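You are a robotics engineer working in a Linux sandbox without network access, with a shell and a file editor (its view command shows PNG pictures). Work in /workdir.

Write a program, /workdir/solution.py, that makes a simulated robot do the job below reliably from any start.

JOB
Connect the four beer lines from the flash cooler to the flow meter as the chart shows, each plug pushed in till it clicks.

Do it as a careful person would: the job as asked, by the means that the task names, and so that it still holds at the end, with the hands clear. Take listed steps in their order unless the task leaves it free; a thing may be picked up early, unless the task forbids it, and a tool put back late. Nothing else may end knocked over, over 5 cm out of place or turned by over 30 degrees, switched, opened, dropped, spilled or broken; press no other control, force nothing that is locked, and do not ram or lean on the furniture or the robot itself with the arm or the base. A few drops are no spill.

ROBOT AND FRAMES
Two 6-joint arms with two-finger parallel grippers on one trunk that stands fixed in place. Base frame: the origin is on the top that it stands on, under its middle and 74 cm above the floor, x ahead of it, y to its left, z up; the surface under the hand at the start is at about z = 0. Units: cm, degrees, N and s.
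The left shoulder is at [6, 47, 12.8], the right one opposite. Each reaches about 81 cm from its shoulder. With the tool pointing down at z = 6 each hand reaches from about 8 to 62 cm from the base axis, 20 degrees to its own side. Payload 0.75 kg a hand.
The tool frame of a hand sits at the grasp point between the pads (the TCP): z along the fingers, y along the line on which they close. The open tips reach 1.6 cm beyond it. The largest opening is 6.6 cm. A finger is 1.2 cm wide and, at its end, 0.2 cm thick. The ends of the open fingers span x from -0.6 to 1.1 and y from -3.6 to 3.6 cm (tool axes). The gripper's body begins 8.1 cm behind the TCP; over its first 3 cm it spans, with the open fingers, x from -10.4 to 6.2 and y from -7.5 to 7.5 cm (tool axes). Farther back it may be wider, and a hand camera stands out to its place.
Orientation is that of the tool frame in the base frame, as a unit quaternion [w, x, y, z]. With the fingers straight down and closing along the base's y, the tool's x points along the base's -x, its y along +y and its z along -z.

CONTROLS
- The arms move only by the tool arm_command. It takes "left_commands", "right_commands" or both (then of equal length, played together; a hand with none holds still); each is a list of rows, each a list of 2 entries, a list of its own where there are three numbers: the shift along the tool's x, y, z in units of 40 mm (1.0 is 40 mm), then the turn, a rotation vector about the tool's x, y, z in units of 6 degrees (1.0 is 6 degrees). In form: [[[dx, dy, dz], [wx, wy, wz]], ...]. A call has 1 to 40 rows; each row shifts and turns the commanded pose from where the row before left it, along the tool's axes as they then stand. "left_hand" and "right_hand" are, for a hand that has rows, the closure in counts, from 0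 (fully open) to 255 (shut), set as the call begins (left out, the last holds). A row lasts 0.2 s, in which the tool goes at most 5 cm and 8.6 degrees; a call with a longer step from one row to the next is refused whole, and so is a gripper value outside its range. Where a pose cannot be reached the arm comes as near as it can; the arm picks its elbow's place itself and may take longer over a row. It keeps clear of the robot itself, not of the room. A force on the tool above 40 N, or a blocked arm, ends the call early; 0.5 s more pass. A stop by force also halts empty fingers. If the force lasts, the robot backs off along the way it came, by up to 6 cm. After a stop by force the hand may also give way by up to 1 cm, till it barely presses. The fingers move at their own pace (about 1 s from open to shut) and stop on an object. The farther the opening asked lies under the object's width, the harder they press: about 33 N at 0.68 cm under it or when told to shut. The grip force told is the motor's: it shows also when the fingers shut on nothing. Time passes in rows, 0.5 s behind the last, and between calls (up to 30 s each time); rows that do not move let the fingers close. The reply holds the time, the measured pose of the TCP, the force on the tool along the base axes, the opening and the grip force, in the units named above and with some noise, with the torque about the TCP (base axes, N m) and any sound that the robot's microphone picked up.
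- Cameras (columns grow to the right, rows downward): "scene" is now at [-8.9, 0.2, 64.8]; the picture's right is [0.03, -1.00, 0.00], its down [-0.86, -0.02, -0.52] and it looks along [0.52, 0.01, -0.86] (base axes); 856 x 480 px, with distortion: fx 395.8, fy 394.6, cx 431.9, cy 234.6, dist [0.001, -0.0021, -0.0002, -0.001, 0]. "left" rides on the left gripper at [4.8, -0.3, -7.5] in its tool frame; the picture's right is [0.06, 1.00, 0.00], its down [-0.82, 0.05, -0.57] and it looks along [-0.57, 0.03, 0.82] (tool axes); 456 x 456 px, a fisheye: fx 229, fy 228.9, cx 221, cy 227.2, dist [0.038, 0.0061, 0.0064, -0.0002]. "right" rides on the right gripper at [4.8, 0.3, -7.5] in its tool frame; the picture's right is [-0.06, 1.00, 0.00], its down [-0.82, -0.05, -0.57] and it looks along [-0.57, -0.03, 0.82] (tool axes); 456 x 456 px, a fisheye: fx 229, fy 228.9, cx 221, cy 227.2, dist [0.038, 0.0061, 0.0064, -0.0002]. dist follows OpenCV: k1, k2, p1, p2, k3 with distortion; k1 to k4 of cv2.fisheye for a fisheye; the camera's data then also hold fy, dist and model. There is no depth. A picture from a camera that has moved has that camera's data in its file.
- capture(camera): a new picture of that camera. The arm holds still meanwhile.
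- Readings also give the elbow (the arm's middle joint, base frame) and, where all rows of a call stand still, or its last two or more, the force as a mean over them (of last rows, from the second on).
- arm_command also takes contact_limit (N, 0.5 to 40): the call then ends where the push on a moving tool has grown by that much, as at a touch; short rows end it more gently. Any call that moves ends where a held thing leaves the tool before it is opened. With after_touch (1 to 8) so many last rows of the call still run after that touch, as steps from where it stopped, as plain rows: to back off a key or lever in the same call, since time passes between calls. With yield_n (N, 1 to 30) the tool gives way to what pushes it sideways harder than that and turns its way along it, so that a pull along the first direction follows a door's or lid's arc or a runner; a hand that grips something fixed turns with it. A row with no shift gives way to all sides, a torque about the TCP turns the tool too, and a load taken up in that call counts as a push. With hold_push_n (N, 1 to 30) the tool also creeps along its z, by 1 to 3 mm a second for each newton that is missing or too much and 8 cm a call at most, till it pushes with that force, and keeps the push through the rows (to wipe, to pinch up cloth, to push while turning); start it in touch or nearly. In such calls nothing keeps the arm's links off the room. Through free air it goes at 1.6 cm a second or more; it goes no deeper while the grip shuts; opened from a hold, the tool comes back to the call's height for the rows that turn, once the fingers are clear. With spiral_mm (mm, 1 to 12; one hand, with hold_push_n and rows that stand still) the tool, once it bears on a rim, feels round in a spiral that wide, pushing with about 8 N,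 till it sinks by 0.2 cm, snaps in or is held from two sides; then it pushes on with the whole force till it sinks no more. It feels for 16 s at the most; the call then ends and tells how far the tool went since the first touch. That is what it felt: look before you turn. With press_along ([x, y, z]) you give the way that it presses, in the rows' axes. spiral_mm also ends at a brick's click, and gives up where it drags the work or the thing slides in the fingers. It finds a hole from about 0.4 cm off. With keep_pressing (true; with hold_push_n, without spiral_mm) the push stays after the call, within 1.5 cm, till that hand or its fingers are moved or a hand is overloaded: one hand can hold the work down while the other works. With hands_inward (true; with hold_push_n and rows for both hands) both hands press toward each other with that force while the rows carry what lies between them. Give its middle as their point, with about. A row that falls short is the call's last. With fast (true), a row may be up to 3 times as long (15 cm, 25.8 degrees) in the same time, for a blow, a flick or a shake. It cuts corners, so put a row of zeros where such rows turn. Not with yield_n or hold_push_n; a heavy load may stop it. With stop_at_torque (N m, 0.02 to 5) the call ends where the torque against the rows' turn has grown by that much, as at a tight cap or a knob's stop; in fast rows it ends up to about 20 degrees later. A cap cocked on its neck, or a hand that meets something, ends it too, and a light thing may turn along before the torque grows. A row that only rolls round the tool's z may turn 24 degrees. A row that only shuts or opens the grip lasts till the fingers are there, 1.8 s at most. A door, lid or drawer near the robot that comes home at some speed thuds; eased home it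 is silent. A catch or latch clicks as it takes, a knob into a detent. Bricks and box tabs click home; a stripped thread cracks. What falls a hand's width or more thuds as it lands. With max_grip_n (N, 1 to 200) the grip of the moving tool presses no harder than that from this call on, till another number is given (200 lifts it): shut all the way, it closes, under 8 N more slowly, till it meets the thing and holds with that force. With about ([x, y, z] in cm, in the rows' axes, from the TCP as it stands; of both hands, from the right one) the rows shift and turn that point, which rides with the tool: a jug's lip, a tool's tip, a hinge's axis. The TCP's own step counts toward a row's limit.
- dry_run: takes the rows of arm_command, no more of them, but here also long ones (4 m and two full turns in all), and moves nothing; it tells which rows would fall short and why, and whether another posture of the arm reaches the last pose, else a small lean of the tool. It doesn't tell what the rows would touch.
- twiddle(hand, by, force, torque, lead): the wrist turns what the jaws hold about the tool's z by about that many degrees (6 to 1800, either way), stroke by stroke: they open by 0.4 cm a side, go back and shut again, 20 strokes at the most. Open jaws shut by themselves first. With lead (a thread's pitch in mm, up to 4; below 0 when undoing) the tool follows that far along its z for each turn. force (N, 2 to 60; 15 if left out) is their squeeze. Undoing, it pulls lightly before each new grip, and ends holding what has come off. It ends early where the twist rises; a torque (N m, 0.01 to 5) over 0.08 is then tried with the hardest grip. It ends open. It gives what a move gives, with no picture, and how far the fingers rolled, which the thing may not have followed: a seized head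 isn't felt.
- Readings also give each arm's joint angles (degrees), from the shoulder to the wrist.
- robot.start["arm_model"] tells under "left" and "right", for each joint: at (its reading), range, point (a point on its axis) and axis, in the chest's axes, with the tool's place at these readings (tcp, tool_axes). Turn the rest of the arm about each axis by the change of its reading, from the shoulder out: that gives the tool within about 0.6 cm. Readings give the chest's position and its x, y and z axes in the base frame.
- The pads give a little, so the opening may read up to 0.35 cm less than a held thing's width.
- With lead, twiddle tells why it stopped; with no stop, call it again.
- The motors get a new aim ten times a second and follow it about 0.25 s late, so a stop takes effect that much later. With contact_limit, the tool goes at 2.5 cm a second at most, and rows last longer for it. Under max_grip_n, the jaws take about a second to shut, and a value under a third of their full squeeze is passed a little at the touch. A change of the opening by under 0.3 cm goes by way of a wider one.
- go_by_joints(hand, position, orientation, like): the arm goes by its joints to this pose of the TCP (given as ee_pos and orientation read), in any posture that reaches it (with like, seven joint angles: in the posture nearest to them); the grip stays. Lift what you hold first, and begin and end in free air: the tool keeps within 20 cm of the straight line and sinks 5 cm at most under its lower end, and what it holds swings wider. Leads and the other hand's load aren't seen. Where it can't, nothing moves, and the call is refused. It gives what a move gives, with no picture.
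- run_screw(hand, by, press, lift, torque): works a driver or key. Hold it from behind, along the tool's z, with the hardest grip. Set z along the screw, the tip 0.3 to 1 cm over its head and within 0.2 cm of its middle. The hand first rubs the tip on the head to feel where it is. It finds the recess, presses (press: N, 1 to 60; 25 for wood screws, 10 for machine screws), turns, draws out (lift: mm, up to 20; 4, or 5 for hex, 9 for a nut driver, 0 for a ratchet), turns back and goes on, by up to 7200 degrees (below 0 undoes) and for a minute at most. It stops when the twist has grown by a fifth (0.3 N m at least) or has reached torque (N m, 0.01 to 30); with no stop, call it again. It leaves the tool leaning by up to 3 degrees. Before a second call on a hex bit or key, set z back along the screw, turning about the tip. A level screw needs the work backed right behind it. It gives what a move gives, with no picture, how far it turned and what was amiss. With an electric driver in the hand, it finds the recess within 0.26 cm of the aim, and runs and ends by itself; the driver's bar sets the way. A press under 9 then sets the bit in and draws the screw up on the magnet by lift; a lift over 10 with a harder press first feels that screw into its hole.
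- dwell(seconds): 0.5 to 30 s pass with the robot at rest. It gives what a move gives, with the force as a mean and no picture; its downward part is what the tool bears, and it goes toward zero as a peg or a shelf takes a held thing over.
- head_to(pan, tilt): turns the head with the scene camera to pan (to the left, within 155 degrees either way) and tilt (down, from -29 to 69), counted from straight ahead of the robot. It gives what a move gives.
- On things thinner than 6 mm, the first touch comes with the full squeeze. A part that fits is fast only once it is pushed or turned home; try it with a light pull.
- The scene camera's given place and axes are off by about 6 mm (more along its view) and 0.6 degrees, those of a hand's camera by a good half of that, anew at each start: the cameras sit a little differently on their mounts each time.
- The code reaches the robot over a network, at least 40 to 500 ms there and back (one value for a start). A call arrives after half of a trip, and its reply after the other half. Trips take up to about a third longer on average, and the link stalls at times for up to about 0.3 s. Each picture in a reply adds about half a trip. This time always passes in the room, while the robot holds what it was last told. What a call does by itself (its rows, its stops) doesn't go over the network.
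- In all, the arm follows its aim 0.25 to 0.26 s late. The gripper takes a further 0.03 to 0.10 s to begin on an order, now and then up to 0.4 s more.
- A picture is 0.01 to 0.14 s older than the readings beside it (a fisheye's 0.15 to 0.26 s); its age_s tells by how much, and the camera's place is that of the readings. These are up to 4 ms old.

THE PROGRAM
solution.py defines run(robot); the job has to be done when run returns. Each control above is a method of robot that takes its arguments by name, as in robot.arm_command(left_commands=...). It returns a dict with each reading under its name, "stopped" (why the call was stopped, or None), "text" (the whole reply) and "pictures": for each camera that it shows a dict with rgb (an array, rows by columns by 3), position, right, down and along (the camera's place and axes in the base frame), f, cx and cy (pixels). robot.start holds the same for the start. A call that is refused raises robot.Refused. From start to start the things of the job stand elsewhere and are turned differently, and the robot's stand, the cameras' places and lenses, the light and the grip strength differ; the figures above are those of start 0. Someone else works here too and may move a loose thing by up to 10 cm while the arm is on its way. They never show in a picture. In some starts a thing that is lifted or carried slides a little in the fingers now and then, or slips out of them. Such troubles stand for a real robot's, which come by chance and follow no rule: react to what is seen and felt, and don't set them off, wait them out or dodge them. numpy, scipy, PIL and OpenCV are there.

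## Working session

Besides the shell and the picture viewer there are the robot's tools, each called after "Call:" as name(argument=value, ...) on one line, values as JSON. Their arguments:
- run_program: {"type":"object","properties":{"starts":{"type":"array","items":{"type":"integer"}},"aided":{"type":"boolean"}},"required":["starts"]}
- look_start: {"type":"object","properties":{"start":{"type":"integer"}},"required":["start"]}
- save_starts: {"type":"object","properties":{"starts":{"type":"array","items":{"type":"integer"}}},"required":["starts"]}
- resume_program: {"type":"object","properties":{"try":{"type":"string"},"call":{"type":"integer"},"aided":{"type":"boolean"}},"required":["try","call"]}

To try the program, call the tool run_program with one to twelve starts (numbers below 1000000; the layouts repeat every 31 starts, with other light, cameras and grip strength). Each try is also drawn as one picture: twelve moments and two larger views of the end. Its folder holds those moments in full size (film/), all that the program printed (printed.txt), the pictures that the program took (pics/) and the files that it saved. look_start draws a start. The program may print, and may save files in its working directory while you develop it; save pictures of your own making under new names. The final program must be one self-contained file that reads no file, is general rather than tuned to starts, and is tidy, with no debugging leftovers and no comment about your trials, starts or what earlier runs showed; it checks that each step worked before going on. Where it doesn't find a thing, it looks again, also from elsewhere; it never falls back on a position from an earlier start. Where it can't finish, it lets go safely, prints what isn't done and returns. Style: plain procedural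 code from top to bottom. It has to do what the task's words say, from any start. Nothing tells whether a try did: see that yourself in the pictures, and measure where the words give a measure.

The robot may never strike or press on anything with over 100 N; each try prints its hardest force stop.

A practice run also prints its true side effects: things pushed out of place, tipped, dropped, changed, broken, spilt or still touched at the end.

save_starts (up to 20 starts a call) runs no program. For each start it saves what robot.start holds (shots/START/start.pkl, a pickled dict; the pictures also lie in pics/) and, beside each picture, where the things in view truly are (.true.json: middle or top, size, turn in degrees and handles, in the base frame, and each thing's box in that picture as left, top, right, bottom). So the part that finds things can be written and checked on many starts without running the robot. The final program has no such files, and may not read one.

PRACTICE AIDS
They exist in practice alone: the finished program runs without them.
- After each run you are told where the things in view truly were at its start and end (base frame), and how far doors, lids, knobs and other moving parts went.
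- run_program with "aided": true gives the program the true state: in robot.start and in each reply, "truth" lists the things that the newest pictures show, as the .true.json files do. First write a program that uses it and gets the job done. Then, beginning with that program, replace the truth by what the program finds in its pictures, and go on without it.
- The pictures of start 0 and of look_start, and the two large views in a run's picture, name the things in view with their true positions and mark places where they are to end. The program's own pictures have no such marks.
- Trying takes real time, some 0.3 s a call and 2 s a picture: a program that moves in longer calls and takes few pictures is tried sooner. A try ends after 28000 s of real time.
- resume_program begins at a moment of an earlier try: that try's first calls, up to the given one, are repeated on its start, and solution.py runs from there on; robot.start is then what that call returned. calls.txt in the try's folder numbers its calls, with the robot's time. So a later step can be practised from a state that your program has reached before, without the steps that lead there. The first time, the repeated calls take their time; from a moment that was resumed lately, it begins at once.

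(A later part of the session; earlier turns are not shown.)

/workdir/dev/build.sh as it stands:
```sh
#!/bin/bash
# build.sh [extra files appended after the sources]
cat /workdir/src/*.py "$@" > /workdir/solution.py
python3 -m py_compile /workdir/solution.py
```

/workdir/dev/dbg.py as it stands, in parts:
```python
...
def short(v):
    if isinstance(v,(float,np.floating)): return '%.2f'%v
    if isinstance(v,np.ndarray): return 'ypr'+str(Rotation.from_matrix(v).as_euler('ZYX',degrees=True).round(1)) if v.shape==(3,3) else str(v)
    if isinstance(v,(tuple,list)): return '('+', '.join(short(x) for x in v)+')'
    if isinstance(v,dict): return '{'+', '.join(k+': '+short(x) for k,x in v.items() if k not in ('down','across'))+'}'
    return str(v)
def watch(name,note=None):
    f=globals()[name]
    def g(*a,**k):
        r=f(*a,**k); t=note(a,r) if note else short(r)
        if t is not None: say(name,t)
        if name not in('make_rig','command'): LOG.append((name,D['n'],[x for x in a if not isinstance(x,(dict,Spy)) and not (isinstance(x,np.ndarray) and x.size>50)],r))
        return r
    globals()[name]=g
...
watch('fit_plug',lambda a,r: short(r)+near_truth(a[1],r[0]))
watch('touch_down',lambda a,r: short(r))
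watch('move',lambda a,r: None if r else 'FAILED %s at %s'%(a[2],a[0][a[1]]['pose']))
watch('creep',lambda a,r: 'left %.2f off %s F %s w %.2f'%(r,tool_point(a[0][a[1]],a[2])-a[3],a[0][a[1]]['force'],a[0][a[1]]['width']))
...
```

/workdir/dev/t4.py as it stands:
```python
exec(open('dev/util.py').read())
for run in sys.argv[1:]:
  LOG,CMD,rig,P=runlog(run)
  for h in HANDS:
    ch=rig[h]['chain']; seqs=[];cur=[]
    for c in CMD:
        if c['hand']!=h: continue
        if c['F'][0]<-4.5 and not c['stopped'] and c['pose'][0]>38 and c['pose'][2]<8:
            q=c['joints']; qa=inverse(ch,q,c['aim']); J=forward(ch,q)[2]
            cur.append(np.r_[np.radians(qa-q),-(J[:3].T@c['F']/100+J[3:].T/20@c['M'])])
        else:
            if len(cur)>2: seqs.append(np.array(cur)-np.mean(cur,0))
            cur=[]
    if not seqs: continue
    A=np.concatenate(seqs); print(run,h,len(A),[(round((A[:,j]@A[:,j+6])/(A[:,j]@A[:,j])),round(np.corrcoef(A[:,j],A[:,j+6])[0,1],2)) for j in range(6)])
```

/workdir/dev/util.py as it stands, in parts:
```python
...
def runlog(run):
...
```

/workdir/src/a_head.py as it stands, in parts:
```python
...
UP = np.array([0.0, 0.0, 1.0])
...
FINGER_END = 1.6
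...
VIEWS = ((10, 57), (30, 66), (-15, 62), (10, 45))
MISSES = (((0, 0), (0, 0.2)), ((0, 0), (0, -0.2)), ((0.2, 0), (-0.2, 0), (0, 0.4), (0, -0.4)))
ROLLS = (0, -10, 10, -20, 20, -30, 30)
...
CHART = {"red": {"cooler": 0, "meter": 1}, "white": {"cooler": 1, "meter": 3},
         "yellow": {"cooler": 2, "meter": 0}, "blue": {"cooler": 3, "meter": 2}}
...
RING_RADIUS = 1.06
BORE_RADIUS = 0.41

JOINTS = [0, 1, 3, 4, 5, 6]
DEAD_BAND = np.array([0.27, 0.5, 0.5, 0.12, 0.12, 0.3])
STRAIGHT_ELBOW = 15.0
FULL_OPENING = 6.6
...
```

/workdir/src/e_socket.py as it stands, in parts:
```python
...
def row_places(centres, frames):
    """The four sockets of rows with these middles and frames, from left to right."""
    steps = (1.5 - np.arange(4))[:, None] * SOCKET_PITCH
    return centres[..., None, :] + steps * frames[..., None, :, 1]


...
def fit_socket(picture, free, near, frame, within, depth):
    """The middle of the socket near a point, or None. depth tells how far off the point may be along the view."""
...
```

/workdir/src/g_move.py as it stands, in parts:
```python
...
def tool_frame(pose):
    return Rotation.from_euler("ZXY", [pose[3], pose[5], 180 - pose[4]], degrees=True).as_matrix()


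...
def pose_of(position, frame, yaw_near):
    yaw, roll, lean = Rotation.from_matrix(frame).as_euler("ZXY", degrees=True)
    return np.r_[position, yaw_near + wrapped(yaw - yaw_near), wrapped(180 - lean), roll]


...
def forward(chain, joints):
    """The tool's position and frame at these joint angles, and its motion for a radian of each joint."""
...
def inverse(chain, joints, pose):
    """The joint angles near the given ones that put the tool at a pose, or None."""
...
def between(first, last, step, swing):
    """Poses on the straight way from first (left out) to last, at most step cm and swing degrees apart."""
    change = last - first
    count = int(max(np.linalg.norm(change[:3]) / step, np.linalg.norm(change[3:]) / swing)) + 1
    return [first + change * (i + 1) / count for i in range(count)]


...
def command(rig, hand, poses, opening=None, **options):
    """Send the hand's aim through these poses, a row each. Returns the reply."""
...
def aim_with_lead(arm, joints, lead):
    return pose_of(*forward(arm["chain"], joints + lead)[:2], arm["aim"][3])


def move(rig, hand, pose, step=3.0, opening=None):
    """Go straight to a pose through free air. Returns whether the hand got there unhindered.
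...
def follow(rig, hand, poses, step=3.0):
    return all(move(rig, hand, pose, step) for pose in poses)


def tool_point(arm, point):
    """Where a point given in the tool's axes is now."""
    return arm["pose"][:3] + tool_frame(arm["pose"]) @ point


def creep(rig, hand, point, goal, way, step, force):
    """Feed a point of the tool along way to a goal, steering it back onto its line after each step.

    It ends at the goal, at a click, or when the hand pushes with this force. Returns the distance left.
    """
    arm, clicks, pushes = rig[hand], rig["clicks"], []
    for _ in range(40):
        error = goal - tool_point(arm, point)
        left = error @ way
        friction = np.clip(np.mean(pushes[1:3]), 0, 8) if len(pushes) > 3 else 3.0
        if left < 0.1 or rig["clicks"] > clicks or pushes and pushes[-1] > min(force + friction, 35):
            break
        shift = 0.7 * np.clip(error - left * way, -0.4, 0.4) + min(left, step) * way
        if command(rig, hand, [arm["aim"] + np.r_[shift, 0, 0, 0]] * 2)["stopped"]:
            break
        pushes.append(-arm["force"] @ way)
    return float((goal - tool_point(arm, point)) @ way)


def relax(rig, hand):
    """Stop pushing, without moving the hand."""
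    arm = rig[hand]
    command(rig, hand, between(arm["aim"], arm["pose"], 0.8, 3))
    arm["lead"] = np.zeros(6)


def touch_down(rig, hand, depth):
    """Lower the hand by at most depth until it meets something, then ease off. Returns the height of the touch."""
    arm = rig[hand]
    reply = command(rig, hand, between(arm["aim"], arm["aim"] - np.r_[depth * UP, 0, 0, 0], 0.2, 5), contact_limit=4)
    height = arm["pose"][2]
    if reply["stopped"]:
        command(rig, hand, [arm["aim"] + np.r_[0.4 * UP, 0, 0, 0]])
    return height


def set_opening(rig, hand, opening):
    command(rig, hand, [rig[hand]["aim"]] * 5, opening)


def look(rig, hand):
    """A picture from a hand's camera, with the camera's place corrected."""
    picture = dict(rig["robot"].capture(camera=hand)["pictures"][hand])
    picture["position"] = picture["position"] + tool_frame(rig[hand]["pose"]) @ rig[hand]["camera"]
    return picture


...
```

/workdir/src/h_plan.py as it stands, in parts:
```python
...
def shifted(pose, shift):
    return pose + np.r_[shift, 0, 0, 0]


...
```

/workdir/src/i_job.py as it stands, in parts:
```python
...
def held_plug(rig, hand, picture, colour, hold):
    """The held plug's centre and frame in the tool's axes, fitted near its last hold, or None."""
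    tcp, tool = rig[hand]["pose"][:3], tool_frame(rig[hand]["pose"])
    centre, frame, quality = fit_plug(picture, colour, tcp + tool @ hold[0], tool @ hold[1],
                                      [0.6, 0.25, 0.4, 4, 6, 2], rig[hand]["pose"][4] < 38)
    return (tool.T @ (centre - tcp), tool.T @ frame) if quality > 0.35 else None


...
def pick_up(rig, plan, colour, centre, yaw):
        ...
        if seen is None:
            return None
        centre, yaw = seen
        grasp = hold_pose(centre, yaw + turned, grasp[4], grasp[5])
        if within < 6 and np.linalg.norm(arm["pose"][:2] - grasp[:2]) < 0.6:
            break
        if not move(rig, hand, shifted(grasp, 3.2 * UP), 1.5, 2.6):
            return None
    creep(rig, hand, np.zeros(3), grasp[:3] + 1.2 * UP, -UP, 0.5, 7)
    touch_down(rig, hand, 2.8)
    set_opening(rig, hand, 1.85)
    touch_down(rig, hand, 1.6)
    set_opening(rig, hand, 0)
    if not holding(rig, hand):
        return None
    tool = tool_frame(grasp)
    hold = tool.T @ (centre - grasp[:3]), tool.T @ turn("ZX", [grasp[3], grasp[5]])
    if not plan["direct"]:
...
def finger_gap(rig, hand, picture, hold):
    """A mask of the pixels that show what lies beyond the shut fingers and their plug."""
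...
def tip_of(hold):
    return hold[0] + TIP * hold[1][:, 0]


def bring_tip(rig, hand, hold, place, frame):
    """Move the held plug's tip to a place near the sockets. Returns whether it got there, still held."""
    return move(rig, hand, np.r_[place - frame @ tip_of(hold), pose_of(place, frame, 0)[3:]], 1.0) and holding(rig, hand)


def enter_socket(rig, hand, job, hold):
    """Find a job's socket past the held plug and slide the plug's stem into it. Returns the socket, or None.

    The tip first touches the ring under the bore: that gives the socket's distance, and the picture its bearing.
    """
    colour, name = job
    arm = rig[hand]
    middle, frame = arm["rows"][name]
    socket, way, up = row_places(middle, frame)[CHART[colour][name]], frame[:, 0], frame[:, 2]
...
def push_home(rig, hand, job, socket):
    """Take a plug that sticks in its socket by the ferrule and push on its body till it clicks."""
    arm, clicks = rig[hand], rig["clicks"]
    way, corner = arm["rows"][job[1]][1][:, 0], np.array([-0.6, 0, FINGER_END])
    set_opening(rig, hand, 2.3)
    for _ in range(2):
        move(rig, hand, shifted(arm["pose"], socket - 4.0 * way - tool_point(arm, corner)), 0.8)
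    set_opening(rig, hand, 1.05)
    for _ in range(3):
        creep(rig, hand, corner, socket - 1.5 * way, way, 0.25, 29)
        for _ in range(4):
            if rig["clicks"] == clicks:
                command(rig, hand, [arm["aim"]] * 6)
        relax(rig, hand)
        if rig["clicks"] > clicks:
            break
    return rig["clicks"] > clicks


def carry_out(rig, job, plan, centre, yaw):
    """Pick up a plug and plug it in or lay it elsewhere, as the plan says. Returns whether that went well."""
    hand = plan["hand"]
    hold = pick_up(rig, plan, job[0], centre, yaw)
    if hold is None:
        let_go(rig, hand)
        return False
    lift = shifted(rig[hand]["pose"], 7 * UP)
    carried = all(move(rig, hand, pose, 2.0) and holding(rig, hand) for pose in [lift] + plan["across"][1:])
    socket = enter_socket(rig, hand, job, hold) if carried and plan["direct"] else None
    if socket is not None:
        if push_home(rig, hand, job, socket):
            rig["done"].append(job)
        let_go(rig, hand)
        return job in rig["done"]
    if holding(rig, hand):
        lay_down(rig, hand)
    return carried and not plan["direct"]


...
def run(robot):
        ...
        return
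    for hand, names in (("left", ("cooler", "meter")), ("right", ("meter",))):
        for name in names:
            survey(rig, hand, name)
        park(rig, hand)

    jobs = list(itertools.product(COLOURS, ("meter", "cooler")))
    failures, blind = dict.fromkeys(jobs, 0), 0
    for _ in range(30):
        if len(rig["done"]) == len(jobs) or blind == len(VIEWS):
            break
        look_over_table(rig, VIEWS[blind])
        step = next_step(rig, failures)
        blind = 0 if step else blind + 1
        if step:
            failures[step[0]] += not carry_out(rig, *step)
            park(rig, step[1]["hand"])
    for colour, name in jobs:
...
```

View /workdir/start0/pics/000_scene.png

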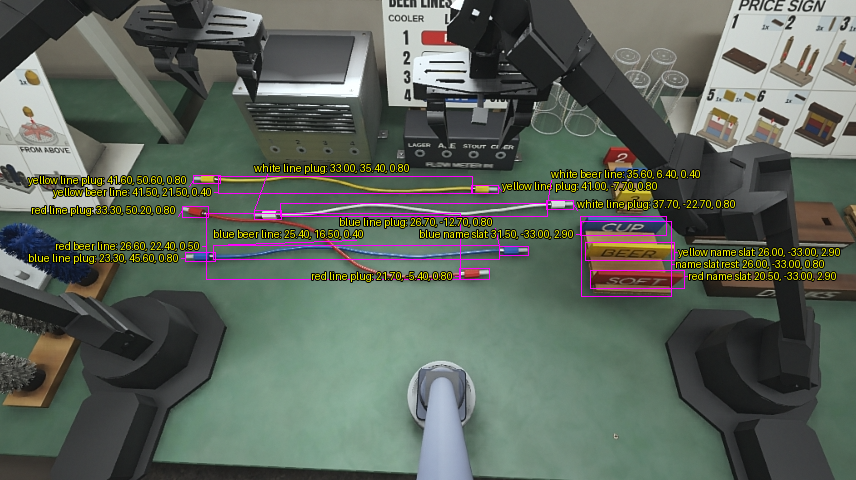

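```bash
cd /workdir; grep -l "spiral\|hold_push" -r dev runs/*/*.py 2>/dev/null; ls runs/ runs/016_start0 runs/005* ; grep -h "spiral\|hold_push" runs/*/calls.txt | cut -c1-250 | head; cat dev/x12.py dev/x13.py | head -40
```

```text
runs/008_start0/solution.py
runs/:
002_start1
004_start0
005_start0
006_start0
007_start0
008_start0
009_start2
009_start6
010_start0
011_start0
012_start0
013_start0
014_start0
015_start0
016_start0

runs/005_start0:
calls.txt
film.png
log.pkl
pics
printed.txt
solution.py

runs/016_start0:
calls.txt
film
film.png
log.pkl
log.txt
pics
printed.txt
solution.py
def run(robot):
    rig=make_rig(robot); h='left'; arm=rig[h]
    def st(tag,r=None):
        print(tag,'pose',arm['pose'],'aim-pose',(arm['aim']-arm['pose'])[:3],'w',arm['width'], '' if r is None else (r[h+'_contact_force'],extra(r)))
    def where():
        r=robot.capture(camera=h); c,a=tplugs(r,'yellow')[0]; print('   plug',c,a); LOG.append((dict(arm),r)); return c,a
    L=[[0.1,-0.05,0.09,-0.2,0.25,0.09]]
    arm['aim']=arm['pose']+L[0]
    set_opening(rig,h,3.5)
    settle(rig,h,np.array([40.6,26.6,5.8,4,43,1.]),0.1); set_opening(rig,h,1.15); st('behind'); where()
    for i in range(11):
        r=command(rig,h,[arm['aim']+[0.35,0.05,0.1,0,0.2,0]]); st('push',r)
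        if i>3: where()
        if r['stopped']: break
    pickle.dump((LOG,CMD),open('log.pkl','wb'))
def run(robot):
    rig=make_rig(robot); h='left'; arm=rig[h]
    def st(tag,r=None):
        print(tag,'pose',arm['pose'],'aim-pose',(arm['aim']-arm['pose'])[:3],'w',arm['width'], '' if r is None else (r[h+'_contact_force'],extra(r)))
    def where():
        r=robot.capture(camera=h); c,a=tplugs(r,'yellow')[0]; print('   plug',c,a); LOG.append((dict(arm),r)); return c,a
    arm['aim']=arm['pose']+[1.78,.67,.7,0,1,0]
    r=robot.dwell(seconds=2); print(r['text']); where()
    for i in range(4):
        r=command(rig,h,[arm['aim']+[0.25,0.12,0.25,0,0.2,0]]); st('push',r)
        where()
        if r['stopped']: break
    pickle.dump((LOG,CMD),open('log.pkl','wb'))
```

```bash
cd /workdir; cat > dev/t11.py <<'E'
exec(open('dev/util.py').read())
LOG,CMD,rig,P=runlog(sys.argv[1])
a,b=int(sys.argv[2]),int(sys.argv[3])
for c in CMD:
    if a<=c['n']<=b: print(c['n'],c['rows'],'pose',c['pose'],'aim-pose',c['aim']-c['pose'],'F',c['F'],'w',c['w'],'S' if c['stopped'] else '')
E
python3 dev/t11.py 016 168 218
```

```text
168 2 pose [43.67  7.    5.93  0.75 22.14 -1.55] aim-pose [ 1.18  0.71 -0.8   0.75  0.    0.51] F [-9.4  6.9  2.6] w 1.56 
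170 2 pose [43.66  7.07  6.03  0.91 22.02 -1.34] aim-pose [ 0.01 -0.07 -0.1  -0.16  0.11 -0.2 ] F [-2.4  2.8 -2.5] w 1.56 
171 4 pose [42.81  6.98  5.98  0.95 21.78 -1.12] aim-pose [-0.31  0.03  0.25 -0.12  0.38 -0.38] F [ 4.3 -4.2 -1.2] w 1.56 
172 2 pose [42.12  7.04  6.07  1.6  21.55 -0.77] aim-pose [-0.33  0.05  0.16  0.05  0.16  0.28] F [ 2.9 -4.2 -0.1] w 1.56 
173 2 pose [42.1   7.06  6.08  1.62 21.55 -0.66] aim-pose [ 0.03  0.05  0.16 -0.01  0.04 -0.06] F [ 0.8 -0.7 -1.5] w 1.56 
174 2 pose [42.1   7.06  6.1   1.51 21.55 -0.64] aim-pose [ 0.33  0.05  0.11  0.1   0.04 -0.08] F [-0.8  0.6 -1.8] w 1.56 
175 2 pose [42.32  7.    6.38  1.26 21.67 -0.71] aim-pose [ 0.41  0.12 -0.2   0.35 -0.08 -0.01] F [-1.7  2.5 -1.5] w 1.56 
176 2 pose [42.56  7.12  6.41  1.45 21.78 -0.98] aim-pose [ 0.47  0.07 -0.47  0.16 -0.18  0.26] F [-1.7  1.3 -0.6] w 1.56 
177 2 pose [42.82  7.16  6.48  1.42 22.02 -1.09] aim-pose [ 0.51  0.01 -0.81  0.19 -0.43  0.38] F [-4.1  3.3 -0.1] w 1.56 
178 2 pose [43.28  7.14  6.26  1.4  22.02 -1.21] aim-pose [ 0.35 -0.   -0.87  0.21 -0.43  0.49] F [-4.   2.9  0. ] w 1.56 
179 2 pose [43.51  7.18  6.    1.42 22.02 -1.09] aim-pose [ 0.42 -0.05 -0.78  0.19 -0.43  0.38] F [-4.4  4.3  0.7] w 1.56 
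180 2 pose [43.78  7.    5.98  1.4  22.02 -1.21] aim-pose [ 0.45  0.09 -0.74  0.21 -0.43  0.49] F [-2.5  4.4 -0.2] w 1.56 
181 2 pose [43.87  7.01  6.01  1.29 21.89 -1.18] aim-pose [ 0.66  0.18 -0.75  0.32 -0.3   0.46] F [-3.7  4.1 -0.8] w 1.56 
182 2 pose [43.99  7.01  6.02  1.31 21.66 -1.07] aim-pose [ 0.84  0.27 -0.75  0.3  -0.07  0.35] F [-5.6  5.   1. ] w 1.56 
183 2 pose [44.03  7.01  6.02  1.18 21.55 -1.16] aim-pose [ 1.09  0.37 -0.73  0.43  0.04  0.44] F [-7.4  5.8  1.3] w 1.56 
184 2 pose [44.09  6.98  6.05  1.09 21.42 -1.02] aim-pose [ 1.33  0.5  -0.75  0.52  0.17  0.3 ] F [-7.8  6.2  1.6] w 1.56 
185 2 pose [44.29  6.96  6.03  1.11 21.42 -0.91] aim-pose [ 1.43  0.64 -0.72  0.5   0.17  0.19] F [-8.9  7.2  2.5] w 1.56 
186 2 pose [44.44  6.96  6.05  0.75 21.42 -0.96] aim-pose [ 1.58  0.78 -0.73  0.86  0.17  0.24] F [-9.   5.6  1.3] w 1.56 
187 2 pose [44.59  6.98  6.06  0.62 21.42 -1.05] aim-pose [ 1.72  0.92 -0.74  0.99  0.17  0.33] F [-11.9   6.1   3.1] w 1.56 
188 3 pose [44.59  7.02  6.1   0.75 21.56 -0.96] aim-pose [ 0.   -0.04 -0.04 -0.13 -0.13 -0.09] F [ 2.6 -1.9 -4.1] w 1.56 
189 5 pose [44.57  7.    6.11  0.73 21.56 -1.07] aim-pose [ 0.02 -0.02 -0.05 -0.11 -0.13  0.02] F [ 1.9 -3.3 -0.3] w 2.34 
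190 7 pose [41.55  7.23  5.88  0.86 21.67 -0.98] aim-pose [-0.19 -0.16 -0.   -0.21  0.03 -0.24] F [ 4.2 -4.3 -0.6] w 2.34 
191 2 pose [41.62  7.03  6.1   0.91 21.89 -1.34] aim-pose [-0.03 -0.29 -0.59 -0.12 -0.08  0.21] F [-2.5  4.1  0.7] w 2.34 
192 5 pose [41.69  6.92  6.13  1.09 22.13 -1.61] aim-pose [-0.1  -0.24 -0.19 -0.26 -0.11  0.12] F [-2.1  3.7  0. ] w 1.07 
193 2 pose [41.72  6.84  5.93  0.97 22.13 -1.59] aim-pose [ 0.12 -0.03 -0.27 -0.14 -0.11  0.1 ] F [-1.5  2.7  0.5] w 1.07 
194 2 pose [41.85  6.77  5.88  0.93 22.25 -1.82] aim-pose [ 0.23  0.24 -0.4  -0.1  -0.22  0.33] F [-1.2  2.   0.9] w 1.08 
195 2 pose [42.16  6.85  5.8   0.99 22.35 -2.07] aim-pose [ 0.17  0.4  -0.47 -0.16 -0.33  0.57] F [-1.1  0.4  0.7] w 1.07 
196 2 pose [42.33  6.91  5.72  0.75 22.36 -2.13] aim-pose [ 0.24  0.54 -0.49  0.08 -0.33  0.64] F [-2.   0.3  1.6] w 1.07 
197 2 pose [42.36  6.92  5.68  0.63 22.36 -2.11] aim-pose [ 0.46  0.7  -0.49  0.2  -0.33  0.62] F [-1.9 -0.9  1.9] w 1.08 
198 2 pose [42.37  6.94  5.63  0.41 22.37 -2.07] aim-pose [ 0.69  0.84 -0.45  0.42 -0.34  0.57] F [-3.6  1.8  1.8] w 1.08 
199 2 pose [42.39  6.95  5.6   0.07 22.26 -2.  ] aim-pose [ 0.92  0.98 -0.4   0.76 -0.23  0.51] F [-4.   1.   2.2] w 1.08 
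200 2 pose [42.41  6.97  5.56 -0.15 22.04 -1.96] aim-pose [ 1.15  1.1  -0.31  0.98 -0.01  0.46] F [-4.3 -0.4  2.5] w 1.07 
201 2 pose [42.41  7.    5.52 -0.6  21.91 -1.87] aim-pose [ 1.39  1.21 -0.19  1.42  0.12  0.38] F [-6.5  2.5  3.1] w 1.07 
202 2 pose [42.41  7.02  5.53 -0.68 21.57 -1.74] aim-pose [ 1.64  1.31 -0.1   1.51  0.45  0.24] F [-8.1  3.   0.6] w 1.07 
203 2 pose [42.42  7.03  5.55 -0.9  21.46 -1.7 ] aim-pose [ 1.88  1.4  -0.01  1.73  0.56  0.2 ] F [-9.5  4.3  0.6] w 1.07 
204 2 pose [42.43  6.99  5.53 -1.01 21.11 -1.68] aim-pose [2.11 1.54 0.1  1.84 0.92 0.18] F [-12.4   5.3   1.7] w 1.08 
205 2 pose [42.43  6.97  5.53 -1.1  20.99 -1.54] aim-pose [2.36 1.69 0.21 1.93 1.03 0.05] F [-12.3   6.4   2. ] w 1.08 
206 2 pose [42.44  6.98  5.53 -1.44 20.77 -1.49] aim-pose [ 2.6   1.82  0.33  2.27  1.25 -0.01] F [-11.3   4.8   1. ] w 1.07 
207 2 pose [42.45  6.99  5.54 -1.66 20.64 -1.44] aim-pose [ 2.83  1.95  0.43  2.49  1.39 -0.05] F [-12.8   4.8  -0.2] w 1.07 
208 2 pose [42.44  6.97  5.62 -1.79 20.42 -1.54] aim-pose [3.09 2.11 0.46 2.62 1.61 0.05] F [-14.1   4.6   0. ] w 1.08 
209 2 pose [42.46  6.94  5.65 -1.9  20.19 -1.52] aim-pose [3.32 2.29 0.49 2.73 1.83 0.03] F [-16.2   5.    0.5] w 1.08 
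210 2 pose [42.5   6.96  5.62 -2.01 20.08 -1.51] aim-pose [3.52 2.44 0.56 2.84 1.94 0.01] F [-16.3   5.3   1.1] w 1.08 
211 2 pose [42.57  6.92  5.67 -2.35 19.95 -1.45] aim-pose [ 3.7   2.64  0.57  3.18  2.07 -0.04] F [-19.    6.1   0.2] w 1.08 
212 2 pose [42.63  6.94  5.68 -2.59 19.84 -1.52] aim-pose [3.88 2.82 0.59 3.42 2.18 0.03] F [-17.7   5.1   1. ] w 1.08 
213 2 pose [42.67  6.93  5.7  -2.73 19.85 -1.62] aim-pose [4.09 3.01 0.6  3.56 2.18 0.12] F [-19.1   6.1   1. ] w 1.08 
214 2 pose [42.7   6.94  5.69 -2.82 19.73 -1.49] aim-pose [ 4.3   3.2   0.62  3.65  2.29 -0.  ] F [-19.    5.    0.6] w 1.08 
215 2 pose [42.73  6.93  5.69 -3.19 19.52 -1.66] aim-pose [4.52 3.4  0.63 4.02 2.51 0.17] F [-20.7   6.1   1.4] w 1.08 
216 2 pose [43.02  7.04  5.78 -3.31 19.74 -1.63] aim-pose [4.47 3.49 0.57 4.14 2.28 0.14] F [-18.6   2.1   0.8] w 1.04 
217 8 pose [42.98  7.03  5.83 -3.1  19.75 -1.79] aim-pose [ 0.04  0.01 -0.05 -0.21 -0.    0.15] F [-2.6  2.1  1.8] w 1.05 
218 5 pose [43.    7.08  5.9  -3.18 19.85 -1.54] aim-pose [ 0.02 -0.04 -0.12 -0.13 -0.11 -0.1 ] F [-2.3  2.8  0.7] w 2.96 
```

```bash
cd /workdir; grep -n "spiral\|hold_push" runs/008_start0/solution.py | cut -c1-250; cat runs/008_start0/printed.txt | cut -c1-300 | head -40; cat runs/008_start0/calls.txt | tail -12 | cut -c1-200; python3 dev/t4.py 016
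```

```text
61:    r=robot.arm_command(left_commands=[Z]*5,hold_push_n=15,spiral_mm=4,press_along=list(R.T@[1,0,0])); show('spiral',r,h); where()
l 30.2 [38.72 26.64  8.03] lag [-0.28  0.14 -0.47] [1.3, -1.8, -1.1] 1.48 [ 46.8  -0.3 132.4 -64.1  33.4  97.5] 
   plug [40.2 24.7  7.2] [ 1.   -0.04  0.  ]
l 31.5 [38.78 26.61  5.79] lag [-0.22  0.11  0.29] [-1.3, -1.0, 0.8] 1.48 [ 46.7   3.1 134.2 -72.9  31.  107.7] 
   plug [40.2 24.5  4.8] [ 1.   -0.08  0.04]
l 32.8 [39.63 27.55  5.17] lag [-0.57  0.49 -0.13] [-2.1, 2.3, 0.0] 1.48 [ 44.1   4.1 134.2 -74.3  29.3 107.6] 
   plug [41.1 25.5  4.2] [ 1.   -0.04  0.  ]
l 34.1 [40.03 27.25  5.47] lag [-0.47  0.63 -0.23] [-1.7, 1.8, 0.3] 1.48 [ 44.1   4.4 133.  -73.   29.7 105.8] 
   plug [41.5 25.2  4.5] [ 1.   -0.04  0.  ]
l 35.3 [41.32 26.89  5.59] lag [-0.58  0.41 -0.21] [-2.8, 1.6, -0.2] 1.48 [ 42.8   5.9 130.5 -71.9  29.2 103.2] 
   plug [42.8 24.8  4.6] [ 1.   -0.08  0.  ]
l 36.6 [41.49 26.98  5.6 ] lag [-0.51  0.24 -0.2 ] [-1.9, 1.6, 0.3] 1.48 [ 42.4   6.  130.3 -71.8  28.8 103.1] 
   plug [42.9 24.9  4.6] [ 1.   -0.08  0.  ]
l 37.9 [42.11 27.25  5.53] lag [-0.59  0.35 -0.27] [-2.5, 1.8, 0.3] 1.48 [ 41.3   6.5 129.7 -71.9  28.2 102.2] 
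   plug [43.6 25.2  4.5] [ 1.   -0.04  0.  ]
l 39.1 [42.21 27.21  5.6 ] lag [-0.49  0.45 -0.3 ] [-2.0, 2.3, -0.9] 1.48 [ 41.2   6.6 129.4 -71.4  28.3 101.6] 
   plug [43.6 25.2  4.6] [ 1.   -0.04  0.  ]
l 41.1 [42.42 26.93  5.4 ] lag [0. 0. 0.] [-1.6, -1.3, 0.4] 1.48 [ 41.3   7.4 128.7 -71.4  28.1 101.5] ["stopped in row 5 (left hand): the force on the tool changed by as much as was asked; the commanded pose now lies on the row's line, as far along as the tool got"]
   plug [43.8 24.9  4.4] [ 1.   -0.04  0.  ]
spiral 59.0 [42.5  26.67  5.45] lag [ 0.08 -0.26  0.05] [-2.8, 0.4, 2.1] 1.48 [ 41.4   7.5 128.5 -71.9  28.  101.8] ['the left tool went since the first touch: [0.05, -0.22, 0.13]']
   plug [43.8 24.6  4.4] [ 0.99 -0.08 -0.08]
l 60.3 [42.52 26.63  5.4 ] lag [-0.38 -0.04 -0.05] [-7.9, 1.8, 1.4] 1.48 [ 41.3   7.5 128.5 -71.9  27.6 101.6] 
   plug [43.8 24.6  4.3] [ 1.   -0.04 -0.08]
l 61.6 [42.51 26.53  5.09] lag [-0.79 -0.14 -0.36] [-11.0, 2.8, 2.7] 1.48 [ 41.2   8.1 128.3 -71.6  27.3 101.2] 
   plug [43.9 24.5  4. ] [ 0.99 -0.08 -0.08]
l 62.9 [42.54 26.41  4.85] lag [-1.16 -0.26 -0.6 ] [-18.8, 4.9, 3.4] 1.48 [ 41.2   8.6 128.  -71.2  27.1 100.7] 
   plug [43.9 24.4  3.7] [ 0.99 -0.08 -0.08]
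l 64.1 [42.56 26.35  4.6 ] lag [-1.54 -0.32 -0.85] [-21.9, 6.1, 3.6] 1.48 [ 41.2   9.  127.8 -70.6  26.9  99.9] 
   plug [43.9 24.3  3.5] [ 1.   -0.08 -0.04]
l 65.8 [42.57 26.31  4.56] lag [-1.13 -0.36 -0.89] [-16.0, 1.1, 0.9] 1.48 [ 41.2   9.1 127.7 -70.5  26.8  99.8] 
   plug [43.9 24.3  3.5] [ 1.   -0.08 -0.04]
l 67.1 [42.57 26.31  4.57] lag [-0.73 -0.36 -0.88] [-10.0, 0.5, -2.0] 1.48 [ 41.2   9.1 127.8 -70.6  26.8 100.3] 
   plug [43.8 24.2  3.5] [ 0.99 -0.12 -0.04]
l 68.4 [42.57 26.37  4.6 ] lag [-0.33 -0.3  -0.85] [-3.3, -3.8, -2.9] 1.48 [ 41.2   9.  127.9 -71.4  27.  100.9] 
   plug [43.8 24.3  3.6] [ 1.   -0.08  0.  ]
l 69.7 [42.54 26.68  4.9 ] lag [ 0.04  0.01 -0.55] [0.0, -2.6, -1.9] 1.48 [ 41.2   8.4 128.3 -71.5  27.6 101.3] 
   plug [43.8 24.6  3.9] [ 1.   -0.08 -0.04]
l 71.1 [42.47 26.99  5.13] lag [ 0.37  0.32 -0.32] [2.8, -2.0, -1.0] 1.48 [ 41.2   7.8 128.8 -72.3  28.  102.2] 
   plug [43.8 24.9  4.1] [ 1.   -0.08 -0.04]
l 72.3 [42.22 27.26  5.09] lag [ 0.52  0.59 -0.36] [2.7, -2.3, -1.4] 1.48 [ 41.2   7.4 129.5 -72.7  28.2 102.9] 
   plug [43.6 25.2  4.1] [ 1.   -0.08  0.  ]
50 67.1 s arm_command
51 67.3 s capture
52 68.4 s arm_command
53 68.6 s capture
54 69.7 s arm_command
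55 69.9 s capture
56 71.1 s arm_command
57 71.3 s capture
58 72.3 s arm_command
59 72.5 s capture
60 73.6 s arm_command
61 73.8 s capture
016 left 113 [(76, np.float64(0.97)), (27, np.float64(0.24)), (189, np.float64(0.83)), (57, np.float64(0.94)), (70, np.float64(0.59)), (2, np.float64(0.19))]
016 right 111 [(78, np.float64(0.99)), (39, np.float64(0.57)), (119, np.float64(0.59)), (59, np.float64(0.98)), (-12, np.float64(-0.08)), (10, np.float64(0.61))]
```

```bash
cd /workdir; python3 - <<'E'
import re
p='src/g_move.py'; s=open(p).read()
a=s.index('def creep('); b=s.index('def relax(')
s=s[:a]+'''def press(rig, hand, pose, point, way, force):
    """Aim so that the hand, if something holds it at a pose, pushes there with a force along way and no other."""
    arm = rig[hand]
    joints = inverse(arm["chain"], arm["joints"], pose)
    if joints is None:
        return
    _, frame, motion = forward(arm["chain"], joints)
    torques = motion.T @ np.r_[way, np.cross(frame @ point, way) / 20] * force / 100
    going = np.sign(np.linalg.lstsq(motion, np.r_[way, 0, 0, 0], rcond=None)[0])
    aim = aim_with_lead(arm, joints, np.degrees(torques / STIFFNESS) + going * DEAD_BAND)
    command(rig, hand, between(arm["aim"], aim, 0.6, 2.5) + [aim] * (1 if force < 15 else 5))


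'''+s[b:]
a=s.index('def touch_down('); b=s.index('def set_opening(')
s=s[:a]+'''def touch(rig, hand, shift):
    """Shift the hand until it meets something. Returns whether it did."""
    aim = rig[hand]["aim"]
    return bool(command(rig, hand, between(aim, aim + np.r_[shift, 0, 0, 0], 0.2, 5), contact_limit=4)["stopped"])


def touch_down(rig, hand, depth):
    """Lower the hand by at most depth until it meets something, then ease off."""
    if touch(rig, hand, -depth * UP):
        command(rig, hand, [rig[hand]["aim"] + np.r_[0.4 * UP, 0, 0, 0]])


'''+s[b:]
open(p,'w').write(s)

p='src/a_head.py'; s=open(p).read()
s=s.replace('STRAIGHT_ELBOW','STIFFNESS = np.array([77.0, 400, 270, 58, 60, 15])\nSTRAIGHT_ELBOW')
s=s.replace('MISSES = (((0, 0), (0, 0.2)), ((0, 0), (0, -0.2)), ((0.2, 0), (-0.2, 0), (0, 0.4), (0, -0.4)))','MISSES = (((0, 0),), ((0, 0), (0, 0.25), (0, -0.25)), ((0, 0), (0.25, 0), (-0.25, 0)))')
open(p,'w').write(s)

p='src/i_job.py'; s=open(p).read()
s=s.replace('''    creep(rig, hand, np.zeros(3), grasp[:3] + 1.2 * UP, -UP, 0.5, 7)
''','''    follow(rig, hand, [shifted(grasp, height * UP) for height in (2.1, 1.3)], 1.0)
''')
a=s.index('def enter_socket('); b=s.index('def carry_out(')
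s=s[:a]+'''def slide_in(rig, hand, hold, goal, way, tool):
    """Feed the held plug's tip to a place on a unit's face and push lightly. Returns whether its stem went in."""
    arm, tip = rig[hand], tip_of(hold)
    if not all(bring_tip(rig, hand, hold, goal - back * way, tool) for back in (2.0, 1.3, 0.8, 0.35)):
        return False
    line, depth = pose_of(goal - tool @ tip, tool, 0), -0.1
    for force in (0, 3, 6, 9, 12):
        press(rig, hand, shifted(line, min(depth + 0.4, FIRST_STOP) * way), tip, way, force)
        depth = (tool_point(arm, tip) - goal) @ way
        if depth > FIRST_STOP - 0.25 or force >= 9 and depth < 0.3:
            break
    return depth > 0.6


def enter_socket(rig, hand, job, hold):
    """Find a job's socket past the held plug and slide the plug's stem into it. Returns the socket, or None.

    The tip first touches the ring under the bore: that gives the socket's distance, and the picture its bearing.
    """
    colour, name = job
    arm = rig[hand]
    middle, frame = arm["rows"][name]
    socket, way, up = row_places(middle, frame)[CHART[colour][name]], frame[:, 0], frame[:, 2]
    tool = tool_frame(arm["pose"])

    def sight(within, depth):
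        picture = look(rig, hand)
        seen = held_plug(rig, hand, picture, colour, hold)
        if seen is None:
            return None, None
        near = socket + way * ((tool_point(arm, tip_of(seen)) - socket) @ way) * (depth < 0.1)
        return seen, fit_socket(picture, finger_gap(rig, hand, picture, seen), near, frame, within, depth)

    for aside in (0, 1.3, -1.3):
        if not bring_tip(rig, hand, hold, socket + frame @ [-4.5, aside, -1.3], tool):
            return None
        hold, seen = sight(2.5, 1.0)
        if hold is None or seen is not None:
            break
    if seen is None:
        return None
    socket = seen
    for attempt, misses in enumerate(MISSES):
        if not all(bring_tip(rig, hand, hold, socket - back * way - 0.9 * up, tool) for back in (2.2, 1.2)):
            return None
        for _ in range(3):
            touch(rig, hand, 3.0 * way)
            touched = arm["pose"]
            press(rig, hand, touched, tip_of(hold), way, 4)
            if (arm["pose"][:3] - touched[:3]) @ way < 0.3:
                break
        hold, socket = sight(1.6, 0.02)
        if socket is None:
            back_off(rig, hand, way)
            return None
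        for aside, raised in misses:
            back_off(rig, hand, way)
            if slide_in(rig, hand, hold, socket + frame @ [0, aside, raised], way, tool):
                return tool_point(arm, tip_of(hold))
        back_off(rig, hand, way)
    return None


def back_off(rig, hand, way):
    relax(rig, hand)
    move(rig, hand, shifted(rig[hand]["pose"], -1.2 * way), 1.0)


def push_till_click(rig, hand, point, way, forces):
    """Push ever harder until there is a click. Returns whether there was one."""
    clicks, home = rig["clicks"], shifted(rig[hand]["pose"], 0.45 * way)
    for force in forces:
        press(rig, hand, home, point, way, force)
        if rig["clicks"] > clicks:
            break
    relax(rig, hand)
    return rig["clicks"] > clicks


def push_home(rig, hand, job, hold, tip):
    """Push a plug whose stem is in its socket till it clicks; if the fingers slip, from behind its body."""
    arm = rig[hand]
    way, corner = arm["rows"][job[1]][1][:, 0], np.array([-0.6, 0, FINGER_END])
    if push_till_click(rig, hand, hold[0], way, (16, 21, 25)):
        return True
    set_opening(rig, hand, 2.3)
    for _ in range(2):
        move(rig, hand, shifted(arm["pose"], tip - 5.2 * way - tool_point(arm, corner)), 0.8)
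    set_opening(rig, hand, 1.05)
    for _ in range(3):
        touch(rig, hand, 1.5 * way)
        if push_till_click(rig, hand, corner, way, (12, 20, 25, 29, 32)):
            return True
    return False


'''+s[b:]
s=s.replace('''    socket = enter_socket(rig, hand, job, hold) if carried and plan["direct"] else None
    if socket is not None:
        if push_home(rig, hand, job, socket):''','''    tip = enter_socket(rig, hand, job, hold) if carried and plan["direct"] else None
    if tip is not None:
        if push_home(rig, hand, job, hold, tip):''')
open(p,'w').write(s)

p='src/a_head.py'; s=open(p).read()
s=s.replace('BORE_RADIUS = 0.41\n','BORE_RADIUS = 0.41\nFIRST_STOP = 1.25\n')
open(p,'w').write(s)

p='dev/dbg.py'; s=open(p).read()
s=re.sub(r"watch\('creep'.*\n","""watch('press',lambda a,r: 'f %.0f off %s F %s w %.2f'%(a[5],tool_point(a[0][a[1]],a[3])-(a[2][:3]+tool_frame(a[2])@a[3]),a[0][a[1]]['force'],a[0][a[1]]['width'])+' tcp %s'%a[0][a[1]]['pose'])
watch('bring_tip',lambda a,r: 'off %s'%(tool_point(a[0][a[1]],tip_of(a[2]))-a[3]))
watch('slide_in',lambda a,r: '%s off %s'%(r,tool_point(a[0][a[1]],tip_of(a[2]))-a[3]))
watch('touch',lambda a,r: '%s at %s'%(r,a[0][a[1]]['pose']))
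watch('push_till_click')
""",s)
s=s.replace("watch('touch_down',lambda a,r: short(r))\n","")
open(p,'w').write(s)
E
grep -n "range(30)" src/i_job.py; sed -i 's/for _ in range(30):/for _ in range(3):/' src/i_job.py; dev/build.sh dev/dbg.py; sed -i 's/    for _ in range(3):\n        if len(rig/XX/' src/i_job.py; python3 - <<'E'
p='/workdir/src/i_job.py'; s=open(p).read()
s=s.replace('''    for _ in range(3):
        if len(rig["done"])''','''    for _ in range(30):
        if len(rig["done"])''')
open(p,'w').write(s)
E
grep -n "range(30)" src/i_job.py
```

```text
314:    for _ in range(30):
314:    for _ in range(30):
```

Call:
run_program(starts=[0,1,4,5], aided=true)

```text
start 0: the program ran to its end; ended at 277 s after 156 calls; force stops 0; side effects: none; picture: runs/017_start0/film.png
truly, at the start (base frame, cm): yellow beer line middle [41.5, 21.5, 0.4]; yellow line plug middle [41.6, 50.6, 0.8], turned 12.0 degrees; yellow line plug middle [41.0, -7.7, 0.8], turned 10.0 degrees; red beer line middle [26.6, 22.4, 0.5]; red line plug middle [33.3, 50.2, 0.8], turned -176.0 degrees; red line plug middle [21.7, -5.4, 0.8], turned -177.0 degrees; blue beer line middle [25.4, 16.5, 0.4]; blue line plug middle [23.3, 45.6, 0.8], turned 24.0 degrees; blue line plug middle [26.7, -12.7, 0.8], turned 31.0 degrees; white beer line middle [35.6, 6.4, 0.4]; white line plug middle [33.0, 35.4, 0.8], turned 32.0 degrees; white line plug middle [37.7, -22.7, 0.8], turned 23.0 degrees; yellow name slat middle [26.0, -33.0, 2.9], turned -90.0 degrees; blue name slat middle [31.5, -33.0, 2.9], turned -90.0 degrees; red name slat middle [20.5, -33.0, 2.9], turned -90.0 degrees; name slat rest middle [26.0, -33.0, 0.8], turned -90.0 degrees
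truly, at the end (base frame, cm): yellow beer line middle [31.1, 13.9, 2.3]; yellow line plug middle [45.6, 24.8, 5.0], turned 88.0 degrees; yellow line plug middle [45.6, 5.7, 5.0], turned 92.0 degrees; red beer line middle [26.5, 22.3, 0.5]; red line plug middle [33.3, 50.2, 0.8], turned 163.0 degrees; red line plug middle [21.6, -5.6, 0.8], turned 170.0 degrees; blue beer line middle [29.4, 15.0, 1.2]; blue line plug middle [23.6, 43.1, 0.8], turned 8.0 degrees; blue line plug middle [45.6, -5.2, 5.0], turned -167.0 degrees; white beer line middle [35.6, 6.4, 0.4]; white line plug middle [33.0, 35.4, 0.8], turned 24.0 degrees; white line plug middle [37.7, -22.7, 0.8], turned 17.0 degrees; tall brush middle [17.8, 63.5, 9.6], turned 90.0 degrees; yellow name slat middle [26.0, -33.0, 2.9], turned -90.0 degrees; red name slat middle [20.5, -33.0, 2.9], turned -90.0 degrees; blue name slat middle [31.5, -33.0, 2.9], turned -90.0 degrees
Not done: the red line is not plugged into the meter.
Not done: the red line is not plugged into the cooler.
Not done: the white line is not plugged into the meter.
Not done: the white line is not plugged into the cooler.
Not done: the blue line is not plugged into the cooler.
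DONE 3 of 8 after 156 calls

start 1: the program ran to its end; ended at 234 s after 138 calls; force stops 0; side effects: none; picture: runs/017_start1/film.png
truly, at the start (base frame, cm): yellow beer line middle [44.2, 11.1, 0.4]; yellow line plug middle [44.0, 40.0, 0.8], turned 29.0 degrees; yellow line plug middle [44.1, -17.8, 0.8], turned -9.0 degrees; red beer line middle [23.1, 26.2, 0.4]; red line plug middle [25.2, 55.2, 0.8], turned 4.0 degrees; red line plug middle [20.6, -2.9, 0.8], turned 7.0 degrees; blue beer line middle [35.5, 29.3, 0.4]; blue line plug middle [37.3, 58.4, 0.8], turned 3.0 degrees; blue line plug middle [33.3, 0.3, 0.8], turned 5.0 degrees; white beer line middle [45.6, 27.5, 0.7]; white line plug middle [49.4, 56.2, 0.8], turned -31.0 degrees; white line plug middle [44.1, -1.4, 0.8], turned -91.0 degrees; header rail middle [25.5, -50.5, 2.3], turned -90.0 degrees; sign foot middle [39.0, -50.5, 1.4], turned -90.0 degrees; yellow name slat middle [31.0, -23.0, 2.9], turned -90.0 degrees; yellow price slat middle [43.0, -26.5, 2.9], turned -90.0 degrees
truly, at the end (base frame, cm): yellow beer line middle [36.3, 22.6, 2.5]; yellow line plug middle [50.5, 34.8, 5.0], turned -92.0 degrees; yellow line plug middle [50.6, 15.8, 5.0], turned 11.0 degrees; red beer line middle [23.1, 26.2, 0.4]; red line plug middle [25.2, 55.2, 0.8], turned 4.0 degrees; red line plug middle [20.6, -2.9, 0.8], turned 7.0 degrees; blue beer line middle [33.8, 29.8, 0.4]; blue line plug middle [37.3, 58.4, 0.8], turned 3.0 degrees; blue line plug middle [30.1, 1.3, 0.8], turned 28.0 degrees; white beer line middle [46.5, 27.3, 0.4]; white line plug middle [49.4, 56.2, 0.8], turned -3.0 degrees; white line plug middle [44.0, -1.7, 0.8], turned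 13.0 degrees; header rail middle [25.5, -50.5, 2.3], turned -90.0 degrees; red name slat middle [25.5, -23.0, 2.9], turned -90.0 degrees; sign foot middle [39.0, -50.5, 1.4], turned -90.0 degrees; yellow name slat middle [31.0, -23.0, 2.9], turned -90.0 degrees
Not done: the red line is not plugged into the meter.
Not done: the red line is not plugged into the cooler.
Not done: the white line is not plugged into the meter.
Not done: the white line is not plugged into the cooler.
Not done: the blue line is not plugged into the meter.
Not done: the blue line is not plugged into the cooler.
DONE 2 of 8 after 138 calls

start 4: the program ran to its end; ended at 95 s after 52 calls; force stops 0; side effects: none; picture: runs/017_start4/film.png
truly, at the start (base frame, cm): yellow beer line middle [46.0, 24.3, 0.5]; yellow line plug middle [46.4, 53.5, 0.8], turned 4.0 degrees; yellow line plug middle [47.9, -4.7, 0.8], turned -35.0 degrees; red beer line middle [30.8, 22.9, 0.4]; red line plug middle [36.8, 51.1, 0.8], turned -19.0 degrees; red line plug middle [24.5, -5.3, 0.8], turned -17.0 degrees; blue beer line middle [29.7, 12.9, 0.5]; blue line plug middle [27.0, 41.8, 0.8], turned 4.0 degrees; blue line plug middle [31.9, -16.0, 0.8], turned -38.0 degrees; white beer line middle [47.9, 10.9, 0.5]; white line plug middle [42.6, 38.0, 0.8], turned -65.0 degrees; white line plug middle [48.3, -17.5, 0.8], turned -7.0 degrees; header rail middle [25.5, -55.5, 2.3], turned -90.0 degrees; sign foot middle [39.0, -55.5, 1.4], turned -90.0 degrees; yellow name slat middle [31.0, -28.0, 2.9], turned -90.0 degrees; red name slat middle [25.5, -28.0, 2.9], turned -90.0 degrees
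truly, at the end (base frame, cm): yellow beer line middle [46.0, 24.3, 0.5]; yellow line plug middle [46.4, 53.5, 0.8], turned 4.0 degrees; yellow line plug middle [47.9, -4.7, 0.8], turned -35.0 degrees; red beer line middle [30.8, 22.9, 0.4]; red line plug middle [36.8, 51.1, 0.8], turned -19.0 degrees; red line plug middle [24.5, -5.3, 0.8], turned -17.0 degrees; blue beer line middle [29.7, 12.9, 0.5]; blue line plug middle [27.0, 41.8, 0.8], turned 4.0 degrees; blue line plug middle [31.9, -16.0, 0.8], turned -38.0 degrees; white beer line middle [47.9, 10.9, 0.5]; white line plug middle [42.6, 38.0, 0.8], turned -65.0 degrees; white line plug middle [48.3, -17.5, 0.8], turned -7.0 degrees; tall brush middle [22.8, 68.5, 9.6], turned 90.0 degrees; short brush middle [14.0, 68.5, 7.9], turned 90.0 degrees; header rail middle [25.5, -55.5, 2.3], turned -90.0 degrees; red name slat middle [25.5, -28.0, 2.9], turned -90.0 degrees
Traceback (most recent call last):
  File "solution.py", line 1113, in run
    try: _run(Spy(robot))
         ~~~~^^^^^^^^^^^^
  File "solution.py", line 1035, in run
    park(rig, step[1]["hand"])
    ~~~~^^^^^^^^^^^^^^^^^^^^^^
  File "solution.py", line 724, in park
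    if not move(rig, hand, PARK[hand], 4.0, FULL_OPENING):
           ~~~~^^^^^^^^^^^^^^^^^^^^^^^^^^^^^^^^^^^^^^^^^^
  File "solution.py", line 1082, in g
    r=f(*a,**k); t=note(a,r) if note else short(r)
  File "solution.py", line 521, in move
    if command(rig, hand, poses[first:first + 40], opening)["stopped"]:
       ~~~~~~~^^^^^^^^^^^^^^^^^^^^^^^^^^^^^^^^^^^^^^^^^^^^^
  File "solution.py", line 1082, in g
    r=f(*a,**k); t=note(a,r) if note else short(r)
  File "solution.py", line 491, in command
    reply = rig["robot"].arm_command(**{hand + "_commands": rows}, **options)
  File "solution.py", line 1061, in call
    r=getattr(s.r,name)(**k); D['n']+=1; D['clock']=r.get('clock',D['clock'])
Refused: row 1 steps farther than a row can; nothing moved
DONE 0 of 8 after 51 calls

start 5: the program ran to its end; ended at 191 s after 104 calls; force stops 0; side effects: none; picture: runs/017_start5/film.png
truly, at the start (base frame, cm): yellow beer line middle [44.6, 25.8, 0.4]; yellow line plug middle [41.9, 54.9, 0.8], turned 19.0 degrees; yellow line plug middle [47.4, -3.2, 0.8], turned 21.0 degrees; red beer line middle [23.2, 15.1, 0.4]; red line plug middle [21.5, 44.1, 0.8], turned 2.0 degrees; red line plug middle [24.4, -14.1, 0.8], turned 25.0 degrees; blue beer line middle [37.5, 24.9, 0.4]; blue line plug middle [37.3, 54.1, 0.8], turned 11.0 degrees; blue line plug middle [37.2, -4.2, 0.8], turned 7.0 degrees; white beer line middle [45.7, 6.2, 0.6]; white line plug middle [26.4, 22.6, 0.9], turned 95.0 degrees; white line plug middle [53.4, -20.7, 0.8], turned 144.0 degrees; header rail middle [25.5, -55.5, 2.3], turned -90.0 degrees; sign foot middle [39.0, -55.5, 1.4], turned -90.0 degrees; yellow name slat middle [31.0, -28.0, 2.9], turned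 -90.0 degrees; red name slat middle [25.5, -28.0, 2.9], turned -90.0 degrees
truly, at the end (base frame, cm): yellow beer line middle [41.3, 22.8, 2.5]; yellow line plug middle [50.6, 29.7, 5.0], turned -90.0 degrees; yellow line plug middle [45.2, -1.3, 0.8], turned -143.0 degrees; red beer line middle [23.2, 15.1, 0.4]; red line plug middle [21.5, 44.1, 0.8], turned 2.0 degrees; red line plug middle [24.4, -14.1, 0.8], turned 25.0 degrees; blue beer line middle [37.5, 24.9, 0.4]; blue line plug middle [37.3, 54.1, 0.8], turned 24.0 degrees; blue line plug middle [37.2, -4.2, 0.8], turned 2.0 degrees; white beer line middle [45.7, 6.2, 0.6]; white line plug middle [26.4, 22.6, 0.9], turned 95.0 degrees; white line plug middle [53.4, -20.7, 0.8], turned 138.0 degrees; red name slat middle [25.5, -28.0, 2.9], turned -90.0 degrees; header rail middle [25.5, -55.5, 2.3], turned -90.0 degrees; yellow name slat middle [31.0, -28.0, 2.9], turned -90.0 degrees; tall brush middle [22.8, 68.5, 9.6], turned 90.0 degrees
Not done: the red line is not plugged into the meter.
Not done: the red line is not plugged into the cooler.
Not done: the white line is not plugged into the meter.
Not done: the white line is not plugged into the cooler.
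Not done: the yellow line is not plugged into the meter.
Not done: the blue line is not plugged into the meter.
Not done: the blue line is not plugged into the cooler.
DONE 1 of 8 after 104 calls
```

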